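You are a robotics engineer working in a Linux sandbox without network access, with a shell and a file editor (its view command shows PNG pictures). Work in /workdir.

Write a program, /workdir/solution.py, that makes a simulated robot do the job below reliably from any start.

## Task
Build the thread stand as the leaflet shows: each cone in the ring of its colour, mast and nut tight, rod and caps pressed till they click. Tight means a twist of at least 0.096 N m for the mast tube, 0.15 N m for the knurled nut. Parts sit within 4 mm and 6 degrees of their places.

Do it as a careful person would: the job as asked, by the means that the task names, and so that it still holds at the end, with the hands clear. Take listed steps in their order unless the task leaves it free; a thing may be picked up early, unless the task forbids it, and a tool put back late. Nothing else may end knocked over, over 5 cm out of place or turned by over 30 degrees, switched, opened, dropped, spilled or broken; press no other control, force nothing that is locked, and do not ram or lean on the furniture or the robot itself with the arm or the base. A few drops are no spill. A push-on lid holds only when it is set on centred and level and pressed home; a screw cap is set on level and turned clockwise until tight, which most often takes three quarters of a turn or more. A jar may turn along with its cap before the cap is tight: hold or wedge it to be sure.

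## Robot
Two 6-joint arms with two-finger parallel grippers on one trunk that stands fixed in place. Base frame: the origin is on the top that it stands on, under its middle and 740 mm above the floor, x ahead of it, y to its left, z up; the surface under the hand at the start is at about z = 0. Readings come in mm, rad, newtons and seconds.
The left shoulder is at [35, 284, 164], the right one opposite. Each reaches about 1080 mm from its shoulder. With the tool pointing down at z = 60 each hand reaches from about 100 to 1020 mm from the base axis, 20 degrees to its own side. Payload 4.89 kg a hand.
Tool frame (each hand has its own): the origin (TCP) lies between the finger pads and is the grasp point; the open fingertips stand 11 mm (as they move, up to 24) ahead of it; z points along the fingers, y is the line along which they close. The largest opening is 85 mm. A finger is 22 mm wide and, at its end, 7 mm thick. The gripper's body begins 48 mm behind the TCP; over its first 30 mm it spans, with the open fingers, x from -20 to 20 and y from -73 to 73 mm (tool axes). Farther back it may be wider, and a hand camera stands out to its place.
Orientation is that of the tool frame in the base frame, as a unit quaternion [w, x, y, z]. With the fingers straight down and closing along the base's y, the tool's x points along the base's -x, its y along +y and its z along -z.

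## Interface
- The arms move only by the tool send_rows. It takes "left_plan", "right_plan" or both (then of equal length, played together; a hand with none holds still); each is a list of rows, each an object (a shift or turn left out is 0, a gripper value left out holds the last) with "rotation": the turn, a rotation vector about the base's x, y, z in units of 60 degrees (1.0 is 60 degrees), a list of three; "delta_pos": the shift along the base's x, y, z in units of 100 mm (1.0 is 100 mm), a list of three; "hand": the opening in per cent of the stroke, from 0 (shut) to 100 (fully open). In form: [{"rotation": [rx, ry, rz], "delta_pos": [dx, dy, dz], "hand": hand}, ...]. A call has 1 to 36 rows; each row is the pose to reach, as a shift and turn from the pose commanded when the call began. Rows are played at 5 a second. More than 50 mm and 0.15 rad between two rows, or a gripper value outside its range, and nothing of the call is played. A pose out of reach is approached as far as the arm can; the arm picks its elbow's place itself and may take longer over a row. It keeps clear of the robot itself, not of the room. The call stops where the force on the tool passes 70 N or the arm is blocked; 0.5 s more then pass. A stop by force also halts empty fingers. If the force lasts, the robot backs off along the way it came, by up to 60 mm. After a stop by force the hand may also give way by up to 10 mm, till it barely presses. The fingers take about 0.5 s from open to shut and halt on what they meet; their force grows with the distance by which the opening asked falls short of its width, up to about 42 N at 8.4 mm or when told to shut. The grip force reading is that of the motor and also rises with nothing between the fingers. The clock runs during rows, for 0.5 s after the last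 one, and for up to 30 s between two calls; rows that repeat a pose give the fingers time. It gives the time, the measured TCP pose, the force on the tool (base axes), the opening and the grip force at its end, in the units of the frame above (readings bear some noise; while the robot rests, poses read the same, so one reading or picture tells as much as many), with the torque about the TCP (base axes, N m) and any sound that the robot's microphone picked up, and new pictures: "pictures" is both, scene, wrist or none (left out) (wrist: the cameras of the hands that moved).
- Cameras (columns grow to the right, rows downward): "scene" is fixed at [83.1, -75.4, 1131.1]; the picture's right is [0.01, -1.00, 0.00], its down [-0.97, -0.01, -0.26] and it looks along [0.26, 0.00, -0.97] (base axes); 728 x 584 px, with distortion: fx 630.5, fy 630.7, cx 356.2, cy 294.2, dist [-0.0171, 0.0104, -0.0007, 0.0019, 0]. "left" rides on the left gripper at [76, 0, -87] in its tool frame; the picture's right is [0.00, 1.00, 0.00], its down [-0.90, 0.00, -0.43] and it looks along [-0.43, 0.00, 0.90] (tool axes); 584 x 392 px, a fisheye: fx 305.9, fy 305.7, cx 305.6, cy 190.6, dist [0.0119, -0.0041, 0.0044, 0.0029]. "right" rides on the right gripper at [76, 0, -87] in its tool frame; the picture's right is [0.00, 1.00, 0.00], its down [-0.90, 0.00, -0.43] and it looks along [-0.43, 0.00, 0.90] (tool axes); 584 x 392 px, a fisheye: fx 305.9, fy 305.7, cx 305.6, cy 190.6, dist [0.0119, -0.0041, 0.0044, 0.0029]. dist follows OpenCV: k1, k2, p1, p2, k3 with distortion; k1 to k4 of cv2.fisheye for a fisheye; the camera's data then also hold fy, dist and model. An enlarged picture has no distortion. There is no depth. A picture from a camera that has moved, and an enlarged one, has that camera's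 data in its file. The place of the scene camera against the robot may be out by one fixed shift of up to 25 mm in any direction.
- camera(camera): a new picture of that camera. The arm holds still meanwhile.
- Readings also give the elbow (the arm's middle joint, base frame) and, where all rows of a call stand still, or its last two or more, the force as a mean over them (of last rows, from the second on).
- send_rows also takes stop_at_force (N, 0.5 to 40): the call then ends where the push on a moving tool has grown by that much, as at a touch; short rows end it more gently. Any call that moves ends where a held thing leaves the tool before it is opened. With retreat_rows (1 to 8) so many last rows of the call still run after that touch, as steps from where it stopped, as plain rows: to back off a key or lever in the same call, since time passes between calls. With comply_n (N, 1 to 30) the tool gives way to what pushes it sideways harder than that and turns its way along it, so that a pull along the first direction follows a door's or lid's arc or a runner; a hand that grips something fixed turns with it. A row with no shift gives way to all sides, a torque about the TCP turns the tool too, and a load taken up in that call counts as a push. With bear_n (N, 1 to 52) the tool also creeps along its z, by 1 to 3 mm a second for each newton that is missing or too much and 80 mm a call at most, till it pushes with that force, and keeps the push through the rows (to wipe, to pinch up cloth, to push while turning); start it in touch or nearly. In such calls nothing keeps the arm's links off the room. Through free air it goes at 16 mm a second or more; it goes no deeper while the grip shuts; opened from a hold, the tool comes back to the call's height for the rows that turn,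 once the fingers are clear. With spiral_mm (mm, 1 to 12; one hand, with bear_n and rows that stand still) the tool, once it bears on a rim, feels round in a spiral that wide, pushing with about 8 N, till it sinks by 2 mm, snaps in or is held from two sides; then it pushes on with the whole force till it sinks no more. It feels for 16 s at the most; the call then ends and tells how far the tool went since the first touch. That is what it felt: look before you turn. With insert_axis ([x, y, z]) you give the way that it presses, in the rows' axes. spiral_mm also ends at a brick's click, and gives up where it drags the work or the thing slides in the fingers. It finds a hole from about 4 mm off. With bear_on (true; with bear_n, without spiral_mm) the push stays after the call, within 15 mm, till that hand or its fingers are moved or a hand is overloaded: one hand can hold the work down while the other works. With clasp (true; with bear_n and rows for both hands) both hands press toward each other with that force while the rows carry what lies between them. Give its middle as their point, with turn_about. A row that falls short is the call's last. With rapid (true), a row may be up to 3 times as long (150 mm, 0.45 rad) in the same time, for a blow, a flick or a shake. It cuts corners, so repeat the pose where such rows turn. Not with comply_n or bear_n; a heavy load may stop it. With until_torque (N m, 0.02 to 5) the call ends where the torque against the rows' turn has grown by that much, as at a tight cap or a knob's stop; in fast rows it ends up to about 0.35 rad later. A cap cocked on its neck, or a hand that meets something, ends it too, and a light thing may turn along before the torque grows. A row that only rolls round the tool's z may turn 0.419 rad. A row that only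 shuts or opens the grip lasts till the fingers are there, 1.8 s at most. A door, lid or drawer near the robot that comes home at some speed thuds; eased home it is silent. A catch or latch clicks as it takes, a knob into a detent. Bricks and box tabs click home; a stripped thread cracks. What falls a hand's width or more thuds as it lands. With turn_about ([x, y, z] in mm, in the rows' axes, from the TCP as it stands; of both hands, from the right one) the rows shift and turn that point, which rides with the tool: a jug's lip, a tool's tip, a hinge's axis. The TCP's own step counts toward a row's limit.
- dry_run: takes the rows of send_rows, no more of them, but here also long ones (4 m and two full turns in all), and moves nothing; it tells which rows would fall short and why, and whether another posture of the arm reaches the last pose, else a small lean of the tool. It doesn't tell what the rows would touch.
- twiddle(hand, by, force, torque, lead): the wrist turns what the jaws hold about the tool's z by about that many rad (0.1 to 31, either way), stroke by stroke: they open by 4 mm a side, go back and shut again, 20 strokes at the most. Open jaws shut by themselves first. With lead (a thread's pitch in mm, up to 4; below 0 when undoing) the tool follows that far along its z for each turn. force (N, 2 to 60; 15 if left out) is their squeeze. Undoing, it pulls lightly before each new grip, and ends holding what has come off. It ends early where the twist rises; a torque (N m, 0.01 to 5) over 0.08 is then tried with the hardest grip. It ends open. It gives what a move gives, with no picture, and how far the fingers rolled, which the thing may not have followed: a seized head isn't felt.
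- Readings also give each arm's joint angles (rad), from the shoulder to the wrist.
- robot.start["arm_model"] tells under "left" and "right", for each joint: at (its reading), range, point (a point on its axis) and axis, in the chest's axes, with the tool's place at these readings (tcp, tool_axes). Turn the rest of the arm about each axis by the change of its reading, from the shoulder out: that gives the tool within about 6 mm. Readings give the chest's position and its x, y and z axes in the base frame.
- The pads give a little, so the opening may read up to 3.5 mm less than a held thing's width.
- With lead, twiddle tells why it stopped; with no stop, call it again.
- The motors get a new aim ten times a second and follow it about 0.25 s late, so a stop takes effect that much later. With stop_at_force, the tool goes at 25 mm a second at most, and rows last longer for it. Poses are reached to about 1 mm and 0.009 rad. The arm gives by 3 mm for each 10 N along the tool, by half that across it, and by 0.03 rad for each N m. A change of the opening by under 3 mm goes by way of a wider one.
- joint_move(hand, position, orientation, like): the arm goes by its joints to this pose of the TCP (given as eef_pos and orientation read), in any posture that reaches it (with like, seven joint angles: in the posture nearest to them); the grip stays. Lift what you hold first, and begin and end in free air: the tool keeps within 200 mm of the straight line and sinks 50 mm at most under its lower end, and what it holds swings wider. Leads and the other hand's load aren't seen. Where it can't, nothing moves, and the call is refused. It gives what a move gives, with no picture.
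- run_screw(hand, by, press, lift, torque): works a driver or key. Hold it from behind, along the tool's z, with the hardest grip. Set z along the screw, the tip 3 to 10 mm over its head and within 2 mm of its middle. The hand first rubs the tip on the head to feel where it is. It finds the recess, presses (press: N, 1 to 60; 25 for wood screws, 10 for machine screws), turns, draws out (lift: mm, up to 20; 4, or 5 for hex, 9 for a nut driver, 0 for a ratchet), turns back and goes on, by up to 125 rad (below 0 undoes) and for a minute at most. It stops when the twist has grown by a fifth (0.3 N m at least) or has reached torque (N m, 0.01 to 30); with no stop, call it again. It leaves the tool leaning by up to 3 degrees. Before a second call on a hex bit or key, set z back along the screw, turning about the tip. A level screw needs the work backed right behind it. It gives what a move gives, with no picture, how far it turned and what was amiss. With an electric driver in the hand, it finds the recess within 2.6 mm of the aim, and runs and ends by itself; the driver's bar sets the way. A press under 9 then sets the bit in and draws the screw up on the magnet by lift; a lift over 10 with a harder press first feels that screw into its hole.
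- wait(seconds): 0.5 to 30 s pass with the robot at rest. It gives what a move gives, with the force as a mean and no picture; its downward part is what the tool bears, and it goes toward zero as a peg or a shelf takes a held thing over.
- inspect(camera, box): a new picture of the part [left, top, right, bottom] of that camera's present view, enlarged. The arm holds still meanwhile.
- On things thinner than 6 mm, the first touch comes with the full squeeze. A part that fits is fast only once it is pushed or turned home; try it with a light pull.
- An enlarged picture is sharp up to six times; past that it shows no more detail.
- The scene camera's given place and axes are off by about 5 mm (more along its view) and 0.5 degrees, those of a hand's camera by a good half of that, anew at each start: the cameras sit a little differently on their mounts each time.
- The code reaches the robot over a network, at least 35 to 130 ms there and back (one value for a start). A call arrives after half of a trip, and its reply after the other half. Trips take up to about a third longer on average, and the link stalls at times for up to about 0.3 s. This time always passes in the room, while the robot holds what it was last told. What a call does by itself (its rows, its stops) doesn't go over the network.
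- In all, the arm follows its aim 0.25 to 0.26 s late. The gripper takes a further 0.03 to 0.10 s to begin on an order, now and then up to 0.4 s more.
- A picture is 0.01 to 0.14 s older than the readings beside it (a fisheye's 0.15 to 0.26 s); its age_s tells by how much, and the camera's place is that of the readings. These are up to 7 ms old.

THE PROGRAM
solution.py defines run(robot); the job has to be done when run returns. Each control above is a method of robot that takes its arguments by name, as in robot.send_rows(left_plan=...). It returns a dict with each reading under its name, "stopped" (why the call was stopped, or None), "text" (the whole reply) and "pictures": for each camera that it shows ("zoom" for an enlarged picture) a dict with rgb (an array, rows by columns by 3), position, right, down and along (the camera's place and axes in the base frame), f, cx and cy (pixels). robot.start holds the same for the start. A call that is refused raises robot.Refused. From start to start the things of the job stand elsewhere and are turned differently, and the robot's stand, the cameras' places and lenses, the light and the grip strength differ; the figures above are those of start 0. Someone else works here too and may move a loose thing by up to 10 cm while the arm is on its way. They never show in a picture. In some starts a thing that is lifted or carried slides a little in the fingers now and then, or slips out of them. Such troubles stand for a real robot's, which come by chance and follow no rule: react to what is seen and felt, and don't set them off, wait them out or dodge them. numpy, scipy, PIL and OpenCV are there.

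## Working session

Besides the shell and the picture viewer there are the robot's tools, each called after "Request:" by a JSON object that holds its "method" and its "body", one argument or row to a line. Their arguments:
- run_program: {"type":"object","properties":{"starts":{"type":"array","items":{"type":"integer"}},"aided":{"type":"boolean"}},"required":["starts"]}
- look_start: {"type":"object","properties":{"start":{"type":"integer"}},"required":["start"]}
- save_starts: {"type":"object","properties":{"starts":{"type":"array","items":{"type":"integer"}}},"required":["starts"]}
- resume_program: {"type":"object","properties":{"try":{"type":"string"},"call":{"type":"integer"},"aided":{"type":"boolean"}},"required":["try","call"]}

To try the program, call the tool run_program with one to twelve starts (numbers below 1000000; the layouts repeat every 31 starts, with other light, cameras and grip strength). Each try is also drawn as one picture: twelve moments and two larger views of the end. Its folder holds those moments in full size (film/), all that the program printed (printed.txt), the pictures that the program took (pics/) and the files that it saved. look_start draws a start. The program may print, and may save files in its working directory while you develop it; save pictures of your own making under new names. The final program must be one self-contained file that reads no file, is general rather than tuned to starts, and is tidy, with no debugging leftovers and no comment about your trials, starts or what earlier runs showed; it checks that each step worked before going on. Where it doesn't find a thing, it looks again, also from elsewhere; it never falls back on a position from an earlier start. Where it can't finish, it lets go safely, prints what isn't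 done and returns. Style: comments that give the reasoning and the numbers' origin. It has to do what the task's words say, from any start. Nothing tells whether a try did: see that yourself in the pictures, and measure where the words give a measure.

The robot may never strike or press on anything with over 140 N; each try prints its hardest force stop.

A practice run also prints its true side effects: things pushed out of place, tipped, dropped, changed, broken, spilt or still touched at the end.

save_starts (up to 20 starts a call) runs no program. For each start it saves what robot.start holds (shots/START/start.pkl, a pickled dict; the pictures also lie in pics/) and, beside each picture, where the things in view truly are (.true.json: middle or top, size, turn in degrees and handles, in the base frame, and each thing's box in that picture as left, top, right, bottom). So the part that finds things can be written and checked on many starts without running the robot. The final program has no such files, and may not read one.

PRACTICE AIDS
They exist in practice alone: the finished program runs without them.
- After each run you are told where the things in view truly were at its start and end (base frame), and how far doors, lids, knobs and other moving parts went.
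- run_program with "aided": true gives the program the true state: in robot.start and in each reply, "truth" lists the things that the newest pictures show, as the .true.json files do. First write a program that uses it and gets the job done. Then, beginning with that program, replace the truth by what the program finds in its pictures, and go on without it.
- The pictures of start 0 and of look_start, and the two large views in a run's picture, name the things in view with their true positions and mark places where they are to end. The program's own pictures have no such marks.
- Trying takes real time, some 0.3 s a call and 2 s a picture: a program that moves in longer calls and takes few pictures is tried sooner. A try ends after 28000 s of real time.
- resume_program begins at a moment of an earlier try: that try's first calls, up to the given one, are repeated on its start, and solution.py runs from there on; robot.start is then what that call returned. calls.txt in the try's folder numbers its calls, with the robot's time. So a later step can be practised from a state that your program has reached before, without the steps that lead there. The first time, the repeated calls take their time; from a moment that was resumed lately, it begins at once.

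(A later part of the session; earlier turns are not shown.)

```bash
cd /workdir && wc -l dev/p/*.py && ls dev runs | head -150
```

```text
   102 dev/p/p0_head.py
   206 dev/p/p1_arm.py
   196 dev/p/p2a_shapes.py
    50 dev/p/p2b_bench.py
    79 dev/p/p3a_view.py
   132 dev/p/p3b_fit.py
   183 dev/p/p4_find.py
   170 dev/p/p5_hand.py
   175 dev/p/p6_cell.py
   191 dev/p/p7a_scout.py
   219 dev/p/p7b_handler.py
   261 dev/p/p8_builder.py
  1964 total
dev:
cal.py
cal0_left.npy
cal0_right.npy
ds.py
fake.py
meas.py
mont.py
p
plan_test.py
room.py
stats.py
stats2.py
survey_run.py
t1.py
t2.py
t3.py
t4.py
t5.py
t6.py
t7.py
vx.py
x1.py
x2.py
x3.py
x4.py
x5.py
x6.py
x7.py
xlib.py

runs:
003_start0
004_start0
005_start0
006_start0
007_start0
008_start0
009_start0
010_start0
011_start0
012_start0
013_start0
014_start1
014_start13
014_start15
014_start5
015_start10
015_start11
015_start13
015_start15
015_start18
015_start24
015_start27
015_start31
015_start4
015_start7
015_start8
015_start9
016_start0
017_start0
018_start0
```

```bash
cd /workdir && cat dev/p/p0*.py dev/p/p1*.py dev/p/p2a*.py
```

```text
"""Build the thread stand in the leaflet's order.

Mast, four pads, four holders, four cones, four caps, rod, guide, nut.

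The hand cameras are calibrated on the rings of the base and then survey the
table. Each part is found again from close by, gripped, measured in the fingers
and fed onto its pin with a light touch; depth, clicks, twist and a last picture
tell whether it sits. Lengths are in mm and angles in rad, in the base frame
unless a comment says otherwise.
"""
import itertools
from collections import namedtuple

import cv2
import numpy as np
from scipy import ndimage
from scipy.spatial import ConvexHull
from scipy.spatial.transform import Rotation


class Trouble(Exception):
    """A step did not work; the caller may try again in another way."""


# --------------------------------------------------------------------- geometry

UP = np.array([0.0, 0.0, 1.0])
FINGERS_DOWN = np.diag([-1.0, 1.0, -1.0])


def norm(v):
    return np.sqrt(np.einsum('...i,...i', v, v))


def unit(v):
    v = np.asarray(v, float)
    return v / np.maximum(norm(v), 1e-12)[..., None]


def rotation(vector):
    return Rotation.from_rotvec(vector).as_matrix()


def turn_of(matrix):
    return Rotation.from_matrix(matrix).as_rotvec()


def about(axis, angle):
    """Rotation(s) about x, y or z (axis 0, 1 or 2)."""
    return rotation(np.multiply.outer(angle, np.eye(3)[axis]))


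def angle_between(a, b):
    return np.arctan2(norm(np.cross(a, b)), np.einsum('...i,...i', a, b))


def swing(a, b):
    """The shortest rotation that takes direction a to direction b."""
    axis = np.cross(a, b)
    if norm(axis) < 1e-9:
        axis = np.cross(a, np.eye(3)[np.argmin(np.abs(a))])
    return rotation(unit(axis) * angle_between(a, b))


def wrap(angle, period=2 * np.pi):
    return (angle + period / 2) % period - period / 2


def frame(position=(0, 0, 0), axes=np.eye(3)):
    """4 x 4 pose(s) from position(s) and axes."""
    position, axes = np.asarray(position, float), np.asarray(axes)
    pose = np.zeros(np.broadcast_shapes(position.shape[:-1], axes.shape[:-2]) + (4, 4))
    pose[..., :3, :3], pose[..., :3, 3], pose[..., 3, 3] = axes, position, 1
    return pose


def shifted(pose, shift):
    return frame(pose[..., :3, 3] + shift, pose[..., :3, :3])


def turned_about(pose, point, axes):
    return frame(point, axes) @ shifted(pose, -point)


def carry(pose, points):
    """Points given in a pose's own frame, in the frame that the pose is given in."""
    return points @ np.swapaxes(pose[..., :3, :3], -1, -2) + pose[..., None, :3, 3]


def blend(a, b, fractions):
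    """Poses on the straight way from a to b."""
    fractions = np.asarray(fractions, float)[:, None]
    turn = turn_of(b[:3, :3] @ a[:3, :3].T)
    return frame(a[:3, 3] + fractions * (b[:3, 3] - a[:3, 3]), rotation(fractions * turn) @ a[:3, :3])


def circle(count):
    """Unit vectors evenly round the z axis."""
    angles = np.arange(count) * 2 * np.pi / count
    return np.stack([np.cos(angles), np.sin(angles), 0 * angles], -1)


# ------------------------------------------------------------ arms and clearance

# Link lengths as robot.start["arm_model"] gives them. The right arm is the
# left one mirrored in y; "side" is +1 for the left and -1 for the right.
SHOULDER = np.array([60.0, 420.0, 164.0])
UPPER_ARM, FOREARM, WRIST_ASIDE, WRIST_OUT, WRIST_TO_TCP = 425.0, 392.0, 134.0, 100.0, 242.0
# The joints' ranges less a margin. The elbow is kept bent and the fifth joint
# within 70 degrees of its middle, away from the singular postures.
JOINT_LOW = np.array([-2.85, -1.5, 0.35, -0.4, 0.35, -2.95])
JOINT_HIGH = np.array([2.85, 1.8, 2.82, 3.5, 2.8, 2.95])
PALM = 48.0  # the gripper's body begins this far behind the TCP
WIDEST = 85.0


def joints_for(side, poses):
    """Joint angles (elbow up) for tool poses, and which poses are within reach."""
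    mirror = np.array([1.0, side, 1.0])
    axes = poses[:, :3, :3] * np.outer(mirror, mirror)
    wrist = poses[:, :3, 3] * mirror - WRIST_TO_TCP * axes[:, :, 2] - SHOULDER
    out = np.sqrt(np.maximum(norm(wrist[:, :2]) ** 2 - WRIST_ASIDE ** 2, 0))
    heading = wrap(np.arctan2(wrist[:, 1], wrist[:, 0]) + np.arctan2(WRIST_ASIDE, out))
    rest = about(2, -heading) @ axes @ FINGERS_DOWN
    pitch = np.arctan2(rest[:, 0, 2], rest[:, 2, 2])
    reach, height = out - WRIST_OUT * np.cos(pitch), wrist[:, 2] + WRIST_OUT * np.sin(pitch)
    bend = (reach ** 2 + height ** 2 - UPPER_ARM ** 2 - FOREARM ** 2) / (2 * UPPER_ARM * FOREARM)
    elbow = np.arccos(np.clip(bend, -1, 1))
    lift = np.arctan2(reach, height) - np.arctan2(FOREARM * np.sin(elbow),
                                                  UPPER_ARM + FOREARM * np.cos(elbow))
    joints = np.stack([-heading, lift, elbow, lift + elbow - pitch,
                       np.arccos(np.clip(rest[:, 1, 2], -1, 1)),
                       np.arctan2(rest[:, 1, 0], rest[:, 1, 1])], -1)
    return joints, (out > 80) & ((joints > JOINT_LOW) & (joints < JOINT_HIGH)).all(1)


def arm_links(side, joints):
    """Tool poses for joint angles, and the links as {name: (end, end, radius)}."""
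    heading, lift, elbow, wrist1, wrist2, wrist3 = joints.T
    mirror = np.array([1.0, side, 1.0])
    plane, pitch = about(2, -heading), about(1, lift + elbow - wrist1)
    axes = pitch @ about(0, wrist2 - np.pi / 2) @ about(2, wrist3) @ FINGERS_DOWN
    knee = UPPER_ARM * about(1, lift)[:, :, 2]
    cuff = knee + FOREARM * about(1, lift + elbow)[:, :, 2]
    wrist, along = cuff + WRIST_OUT * pitch[:, :, 0], axes[:, :, 2]

    def at(point, aside):
        return (np.einsum('nij,nj->ni', plane, point - [0, aside, 0]) + SHOULDER) * mirror

    # Housings and their radii were measured in pictures of the arms.
    links = {'shoulder': (at(0 * knee, 0), at(0 * knee, 155), 61),
             'upper arm': (at(0 * knee, 138), at(knee, 138), 52),
             'elbow': (at(knee, 150), at(knee, 20), 60),
             'forearm': (at(knee, 7), at(cuff, 7), 40),
             'wrist 1': (at(cuff, -13), at(cuff, WRIST_ASIDE), 41),
             'wrist 2': (at(cuff - 20 * pitch[:, :, 0], WRIST_ASIDE), at(wrist, WRIST_ASIDE), 41),
             'wrist 3': (at(wrist - 20 * along, WRIST_ASIDE), at(wrist + 100 * along, WRIST_ASIDE), 41)}
    poses = frame(at(wrist + WRIST_TO_TCP * along, WRIST_ASIDE), plane @ axes * np.outer(mirror, mirror))
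    return poses, links


def link_balls(links, names=None):
    """Centres (poses x balls x 3) and radii of balls that fill the named links."""
    centres, radii = [], []
    for name in names or links:
        a, b, radius = links[name]
        steps = np.linspace(0, 1, int(norm(b[0] - a[0]) / radius * 1.3) + 2)
        centres.append(a[:, None] + steps[:, None] * (b - a)[:, None])
        radii += [radius] * len(steps)
    return np.concatenate(centres, 1), np.array(radii, float)


def fingertip(opening):
    """How far the tips stand ahead of the TCP: 11 mm open, 24 shut, on a 57 mm link."""
    return np.sqrt(57.15 ** 2 - (opening / 2 - 5.3) ** 2) - 32.4


def hand_balls(opening, load=None):
    """Rows of x, y, z, radius (tool frame): balls that fill the gripper, its camera and its load."""
    half, tip = opening / 2, fingertip(opening)
    finger = [(x, half + 3.5, tip - back, 3.5)
              for x in (-7.5, -2.5, 2.5, 7.5) for back in (3.5, 9, 14.5, 20, 27, 34)]
    finger += [(x, half + y, tip, 0) for x in (-11, 11) for y in (0, 7)]
    finger += [(x, half + y, tip - back, radius) for x in (-4, 4)
               for y, back, radius in ((7, 22, 7), (8, 31, 8), (10, 41, 10))]
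    knuckle, hinge = np.array([half + 23, tip - 53]), np.array([52 + half / 6, -64 - half / 1.9])
    inner, root = np.array([half + 8, tip - 46]), np.array([13, -70])
    for part in np.linspace(0, 1, 4):
        finger += [(x, *(knuckle + part * (hinge - knuckle)), 11) for x in (-9, 9)]
        finger += [(x, *(inner + part * (root - inner)), 9) for x in (-12, 12)]
    finger = np.array(finger, float)
    body = [(x, y, -PALM - 12, 12) for x in (-9, 0, 9) for y in (-12, 0, 12)]
    body += [(0, -22, -88, 27), (0, 22, -88, 27), (0, 0, -102, 39), (0, 0, -122, 39)]
    camera = [(81, 0, -98, 23), (62, 0, -110, 11), (47, 0, -118, 11)]
    return np.concatenate([finger, finger * [1, -1, 1, 1], body, camera] + [load] * (load is not None))


class Solid:
    """An obstacle: a box or cylinder, or a capsule if rounded."""

    def __init__(self, pose, half, cylinder=False, rounding=0.0):
        self.pose, self.half = pose, np.array(half, float)
        self.cylinder, self.rounding = cylinder, rounding

    @classmethod
    def box(cls, low, high):
        low, high = np.array(low, float), np.array(high, float)
        return cls(frame((low + high) / 2), (high - low) / 2)

    @classmethod
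    def rod(cls, a, b, radius, rounded=False):
        a, b = np.array(a, float), np.array(b, float)
        rounding = radius if rounded else 0.0
        return cls(frame((a + b) / 2, swing(UP, unit(b - a))), (radius - rounding, norm(b - a) / 2),
                   True, rounding)

    def distance(self, points):
        local = np.abs((points - self.pose[:3, 3]) @ self.pose[:3, :3])
        if self.cylinder:
            local = np.stack([norm(local[..., :2]), local[..., 2]], -1)
        over = local - self.half
        return norm(np.maximum(over, 0)) + np.minimum(over.max(-1), 0) - self.rounding

    def cuts(self, points, eye):
        """Which of the lines from the points to the eye pass through the solid."""
        starts, ways = (points - self.pose[:3, 3]) @ self.pose[:3, :3], (eye - points) @ self.pose[:3, :3] + 1e-9
        half = self.half + self.rounding
        if self.cylinder:
            speed = norm(ways[:, :2])
            nearest = -(starts * ways)[:, :2].sum(1) / speed ** 2
            chord = np.sqrt(np.maximum(half[0] ** 2 - norm((starts + nearest[:, None] * ways)[:, :2]) ** 2, 0))
            middles, widths = np.c_[nearest, -starts[:, 2] / ways[:, 2]], np.c_[chord / speed, half[1] / abs(ways[:, 2])]
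        else:
            middles, widths = -starts / ways, half / abs(ways)
        return np.maximum((middles - widths).max(1), 0) < np.minimum((middles + widths).min(1), 1)


def gap(centres, radii, solids, enough=40.0):
    """For each set of balls, the least distance to the solids (at most `enough`)."""
    least = np.full(len(centres), enough)
    middles = centres.mean(1)
    spans = (norm(centres - middles[:, None]) + radii).max(1)
    for solid in solids:
        near = np.flatnonzero(solid.distance(middles) - spans < least)
        if len(near):
            least[near] = np.minimum(least[near], (solid.distance(centres[near]) - radii).min(1))
    return least


def link_gap(centres, radii, link):
    a, b, radius = link
    way, offset = (b - a)[:, None], centres - a[:, None]
    part = np.clip((offset * way).sum(-1) / (way * way).sum(-1), 0, 1)
    return (norm(offset - part[..., None] * way) - radii).min(1) - radius


def lowest(poses, opening, load=None):
    """Height of the lowest point of the hand and its load (balls in the tool frame)."""
    balls = hand_balls(opening, load)
    return (poses[:, 2, :3] @ balls[:, :3].T - balls[:, 3]).min(1) + poses[:, 2, 3]


def pedestal(side):
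    x, y = SHOULDER[0], side * SHOULDER[1]
    return [Solid.rod((x, y, 0), (x, y, 45), 76), Solid.rod((x, y, 40), (x, y, 182), 62, rounded=True)]


def clearance(side, poses, opening, solids, load=None, floor=-np.inf):
    """Free space round arm, hand and load (balls in the tool frame); -inf out of reach.

    The links are modelled more roughly than the hand, so 10 mm are held back for them.
    `floor` is a level that counts as solid for the hand and its load.
    """
    joints, reachable = joints_for(side, poses)
    result = np.full(len(poses), -np.inf)
    if not reachable.any():
        return result
    links = arm_links(side, joints[reachable])[1]
    balls = hand_balls(opening, load)
    hand = carry(poses[reachable], balls[:, :3]), balls[:, 3]
    wrist = link_balls(links, ('wrist 1', 'wrist 2', 'wrist 3'))
    gaps = [gap(*hand, solids), gap(*link_balls(links), solids, 50.0) - 10,
            (hand[0][..., 2] - hand[1]).min(1) - floor,
            gap(*hand, pedestal(side), 50.0) - 6, gap(*wrist, pedestal(side), 50.0) - 10]
    gaps += [link_gap(*hand, links[name]) - 10 for name in ('shoulder', 'upper arm', 'forearm')]
    gaps += [link_gap(*wrist, links[name]) - 10 for name in ('shoulder', 'upper arm')]
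    result[reachable] = np.min(gaps, 0)
    return result


def arm_balls(side, pose, opening):
    """Rows of x, y, z, radius for a whole arm, to tell what it hides from a camera."""
    centres, radii = link_balls(arm_links(side, joints_for(side, pose[None])[0])[1])
    hand = hand_balls(opening)
    column = [(SHOULDER[0], side * SHOULDER[1], z, radius) for z, radius in ((10, 74), (60, 64), (110, 62))]
    return np.concatenate([np.c_[centres[0], radii], np.c_[carry(pose, hand[:, :3]), hand[:, 3]], column])


def behind(balls, eye, points):
    """Which points are hidden from the eye by one of the balls."""
    offsets = balls[:, :3] - eye
    ahead = norm(offsets) > balls[:, 3] + 5  # leaves out the camera's own housing
    offsets, radii = offsets[ahead], balls[ahead, 3]
    depths = unit(points - eye) @ offsets.T
    crossed = norm(offsets) ** 2 - depths ** 2 < (radii + 0.8) ** 2
    return (crossed & (depths > 0) & (depths < norm(points - eye)[..., None])).any(-1)


# ------------------------------------------------------------------- the things
# All sizes were measured in calibrated close-ups, to about 0.3 mm for the parts
# and 5 mm for the furniture. A part's own frame has z along its axis, from its foot.

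Edges = namedtuple('Edges', 'points normals lengths outer paint')


def turned(profile):
    """Corners of a convex piece turned from a profile of (radius, height)."""
    ring = circle(4 * int(4 + max(profile)[0] / 4))
    return np.concatenate([radius * ring + UP * height for radius, height in profile])


def all_round(corners, count):
    return [corners @ about(2, 2 * np.pi * k / count).T for k in range(count)]


class Shape:
    """What a thing looks like: convex pieces, and circles drawn on them, sampled along their edges.

    `painted` lists the pieces that have the thing's telling colour. `circles` holds
    (centre, radius, +1 facing up or -1 down, +1 if that colour is inside or -1 outside).
    """

    def __init__(self, pieces, circles, painted):
        self.planes, self.painted, rows = [], list(painted), []
        for index, corners in enumerate(pieces):
            hull = ConvexHull(corners)
            self.planes.append(np.unique(hull.equations.round(7), axis=0))
            for (face, corner), other in np.ndenumerate(hull.neighbors):
                normals = hull.equations[[face, other], :3]
                if face < other and normals[0] @ normals[1] < 0.9999:
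                    a, b = corners[np.delete(hull.simplices[face], corner)]
                    count = int(norm(b - a) / 4) + 1
                    rows += [(*(a + (k + 0.5) / count * (b - a)), *((b - a) / count), *normals.ravel(), index, 0)
                             for k in range(count)]
        for centre, radius, facing, paint in circles:
            ring = circle(int(16 + radius))
            rows += [(*(centre + radius * out), *np.cross(UP, out) * 2 * np.pi * radius / len(ring),
                      *UP * facing, *UP * facing, -1, paint) for out in ring]
        self.points, self.steps, self.face, self.other_face, rest = np.split(np.array(rows), (3, 6, 9, 12), 1)
        self.piece, self.paint = rest.astype(int).T
        self.sharp = ((self.face * self.other_face).sum(1) < 0.75) | (self.piece < 0)
        self.middle = (self.points.min(0) + self.points.max(0)) / 2 * UP
        self.span = norm(self.points - self.middle).max()

    def edges(self, view, pose):
        """The edges that the view should show of the thing at a pose.

        `normals` stand square to the edge and to the line of sight. `outer` marks
        the silhouette. `paint` is +1 where the colour ends along the normal, -1 where it begins.
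        """
        sight = (view.eye - pose[:3, 3]) @ pose[:3, :3] - self.points
        front, other_front = (self.face * sight).sum(1) > 0, (self.other_face * sight).sum(1) > 0
        use = (front != other_front) | (front & self.sharp)
        rim, points, sight, piece = (front != other_front)[use], self.points[use], unit(sight[use]), self.piece[use]
        shown, outer, on_paint = np.ones_like(rim), rim.copy(), np.zeros_like(rim)
        for index, planes in enumerate(self.planes):
            slopes = sight @ planes[:, :3].T
            cuts = -(points @ planes[:, :3].T + planes[:, 3] + 0.02) / np.where(slopes == 0, 1e-9, slopes)
            enter, leave = np.where(slopes < 0, cuts, -np.inf).max(1), np.where(slopes < 0, np.inf, cuts).min(1)
            crossed = (enter < leave) & (piece != index)
            shown &= ~(crossed & (leave > 0.1))
            outer &= ~crossed
            on_paint |= crossed & (index in self.painted)
        normals = unit(np.cross(self.steps[use], sight))
        normals *= np.where(rim & ((normals * (self.face + self.other_face)[use]).sum(1) < 0), -1, 1)[:, None]
        paint = rim * (np.isin(piece, self.painted).astype(int) - on_paint) + self.paint[use]
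        return pick_edges(Edges(carry(pose, points), normals @ pose[:3, :3].T, norm(self.steps[use]), outer, paint),
                          shown)


def pick_edges(edges, which):
    return Edges(*(column[which] for column in edges))


class Kind(Shape):
    """A sort of part: turned sections (the first `coloured` of them in its colour), a bore, ribs or wire arms.

    `fallen` lists the tilts, other than upright, at which it comes to rest.
    """

    def __init__(self, name, colour, sections, bore, fallen, coloured=9, ribs=(), arms=()):
        self.name, self.colour, self.bore, self.fallen = name, colour, bore, fallen
        self.height = max(height for section in sections for _, height in section)
        self.sections = list(sections)
        self.wires = [(a + UP * 8, b + UP * 8) for a, b in arms]
        self.period = np.pi / 4 if ribs else np.pi / 2 if arms else None
        pieces = [turned(section) for section in sections]
        circles = [(UP * self.height, bore, 1, 0), (UP * 0, bore, -1, 0)] if bore else []
        if ribs:
            pieces += all_round(np.array([(r, y, z) for r, z in ribs for y in (-1.1, 1.1)]
                                         + [(7, y, z) for _, z in (ribs[0], ribs[-1]) for y in (-1.1, 1.1)]), 8)
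            self.sections.append(ribs)
        painted = range(len(pieces))[:coloured + 8 * bool(ribs)]
        for root, eye in self.wires:
            wire = turned([(1.2, 0), (1.2, norm(eye - root) - 5)]) @ swing(UP, unit(eye - root)).T + root
            pieces += [wire, turned([(5.6, -0.4), (5.6, 0.4)]) + eye]
            circles += [(eye + UP * 0.4 * facing, 3.2, facing, 0) for facing in (1, -1)]
        super().__init__(pieces, circles, painted)
        self.radius = max(radius for section in self.sections for radius, _ in section)
        self.sprawl = norm(self.points[:, :2]).max()
        self.sparse = self.points[np.unique(np.rint(self.points / 10), axis=0, return_index=True)[1]]
        self.spot = UP * np.mean([height for section in sections[:coloured or 9] for _, height in section])

    def resting(self, place, tilt=0.0, heading=0.0):
        """Its pose with its middle over a place on a level surface."""
        axes = about(2, heading) @ about(1, tilt)
        return frame(place - axes @ self.middle * [1, 1, 0] - UP * (self.points @ axes[2]).min(), axes)


SPINDLES = 48.0 * np.array([[1, 1, 0], [-1, 1, 0], [-1, -1, 0], [1, -1, 0]])
BASE_TOP, RING_TOP, STUD_TOP, SPINDLE_TOP = 16.0, 16.4, 30.0, 142.0
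RING_RADII = 31.0, 37.8
COLOURS = 'red', 'teal', 'yellow', 'purple'

MAST = Kind('mast', None, [[(9.2, 122), (9.2, 149), (8.5, 150)], [(6, 0), (6, 122)]], 4.1, [1.55], coloured=0)
PAD = Kind('pad', 'white', [[(27, 0), (28, 1), (28, 11), (27, 12)]], 3.8, [1.57])
HOLDER = Kind('holder', 'black', [[(21, 0), (21, 3)], [(8, 3), (8, 38)]], 3.8, [1.75, 3.14],
              ribs=[(21, 3), (21, 11), (16.8, 34), (13, 38)])
CONES = {colour: Kind(colour + ' cone', colour, [[(25, 4), (28, 7), (21.5, 88), (17, 92)], [(28, 0), (28, 4)],
                                                  [(11.7, 92), (11.7, 100)]], 6.0, [1.65], coloured=1)
         for colour in COLOURS}
CAP = Kind('cap', 'white', [[(18, 0), (18, 3)], [(9, 3), (9, 17.2), (7.5, 18.7)]], 0.0, [2.13, 3.14])
ROD = Kind('rod', None, [[(4, 0), (4, 93)], [(7, 93), (7, 96)], [(3, 96), (3, 121), (2, 122)]], 0.0, [1.54],
           coloured=0)
GUIDE = Kind('guide', None, [[(12, 0), (13, 1), (13, 15), (12, 16)]], 3.6, [], coloured=0,
             arms=[(12.5 * unit(eye), eye) for eye in SPINDLES])
NUT = Kind('nut', 'yellow', [[(12.8, 0), (13.6, 0.8), (13.6, 13.2), (12.8, 14)]], 3.3, [1.57])
BASE = Shape([turned([(3, BASE_TOP), (3, SPINDLE_TOP - 1.5), (1.6, SPINDLE_TOP)]) + place for place in SPINDLES],
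             [(place + UP * RING_TOP, radius, 1, paint)
              for place in SPINDLES for radius, paint in zip(RING_RADII, (-1, 1))], [])
SPINDLE_TIP = Shape([turned([(3, -14), (3, -1.5), (1.6, 0)])], [], [])
RINGS = SPINDLES[:, None] + np.mean(RING_RADII) * circle(24) + UP * (RING_TOP + 1)

ORDER = [MAST] + 4 * [PAD] + 4 * [HOLDER] + list(CONES.values()) + 4 * [CAP] + [ROD, GUIDE, NUT]

# Heights over the table: the top of the pin (or tube) that takes a part, the
# part's foot where it first meets resistance, and its foot when it is home.
Seat = namedtuple('Seat', 'pin touch home')
SEATS = {MAST: Seat(STUD_TOP, 21.0, BASE_TOP), PAD: Seat(SPINDLE_TOP, BASE_TOP, BASE_TOP),
         **{kind: Seat(SPINDLE_TOP, 28.0, 28.0) for kind in (HOLDER, *CONES.values())},
         CAP: Seat(SPINDLE_TOP, 130.0, 128.4), ROD: Seat(166.0, 142.0, 141.0),
         GUIDE: Seat(263.0, 237.0, 237.0), NUT: Seat(263.0, 259.0, 253.0)}


class Part:
    """A part at a pose; its merit tells how well the pictures bore that out."""

    def __init__(self, kind, pose, merit=1.0):
        self.kind, self.pose, self.merit = kind, pose, merit
        self.middle, self.points = carry(pose, kind.middle)[0], carry(pose, kind.sparse)
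        rods = [(UP * section[0][1], UP * section[-1][1], max(section)[0]) for section in kind.sections]
        for root, eye in kind.wires:
            rods += [(root, eye, 1.5), (eye - UP, eye + UP, 6)]
        self.solids = [Solid.rod(*carry(pose, np.array([a, b])), radius) for a, b, radius in rods]

    def distance(self, points):
        return min(solid.distance(points).min() for solid in self.solids)


class Stand:
    """The base and what is on its pins. A place is the number of a spindle, or CENTRE."""

    CENTRE, HALF = 4, 92.0

    def __init__(self, pose):
        self.pose = pose
        self.colours = None  # of the rings, spindle by spindle
        self.on_pins = []  # (kind, place)

    def at(self, place, height):
        return self.pose @ frame(np.vstack([SPINDLES, 0 * UP])[place] + UP * height)

    def part(self, kind, place):
        return Part(kind, self.at(place, SEATS[kind].home))

    def free_places(self, kind):
        if kind in CONES.values():
            places = [self.colours.index(kind.colour)]
        else:
            places = range(4) if SEATS[kind].pin == SPINDLE_TOP else [self.CENTRE]
        return [place for place in places if (kind, place) not in self.on_pins]

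    def top(self):
        return max([SPINDLE_TOP] + [SEATS[kind].home + kind.height for kind, _ in self.on_pins])

    def plate(self):
        return Solid(self.at(self.CENTRE, BASE_TOP / 2), (self.HALF, self.HALF, BASE_TOP / 2))

    def uprights(self):
        solids = [Solid.rod(self.at(place, BASE_TOP)[:3, 3], self.at(place, top)[:3, 3], radius)
                  for place, (top, radius) in enumerate(4 * [(SPINDLE_TOP, 2.9)] + [(STUD_TOP, 4)])]
        return solids + [solid for entry in self.on_pins for solid in self.part(*entry).solids]
```

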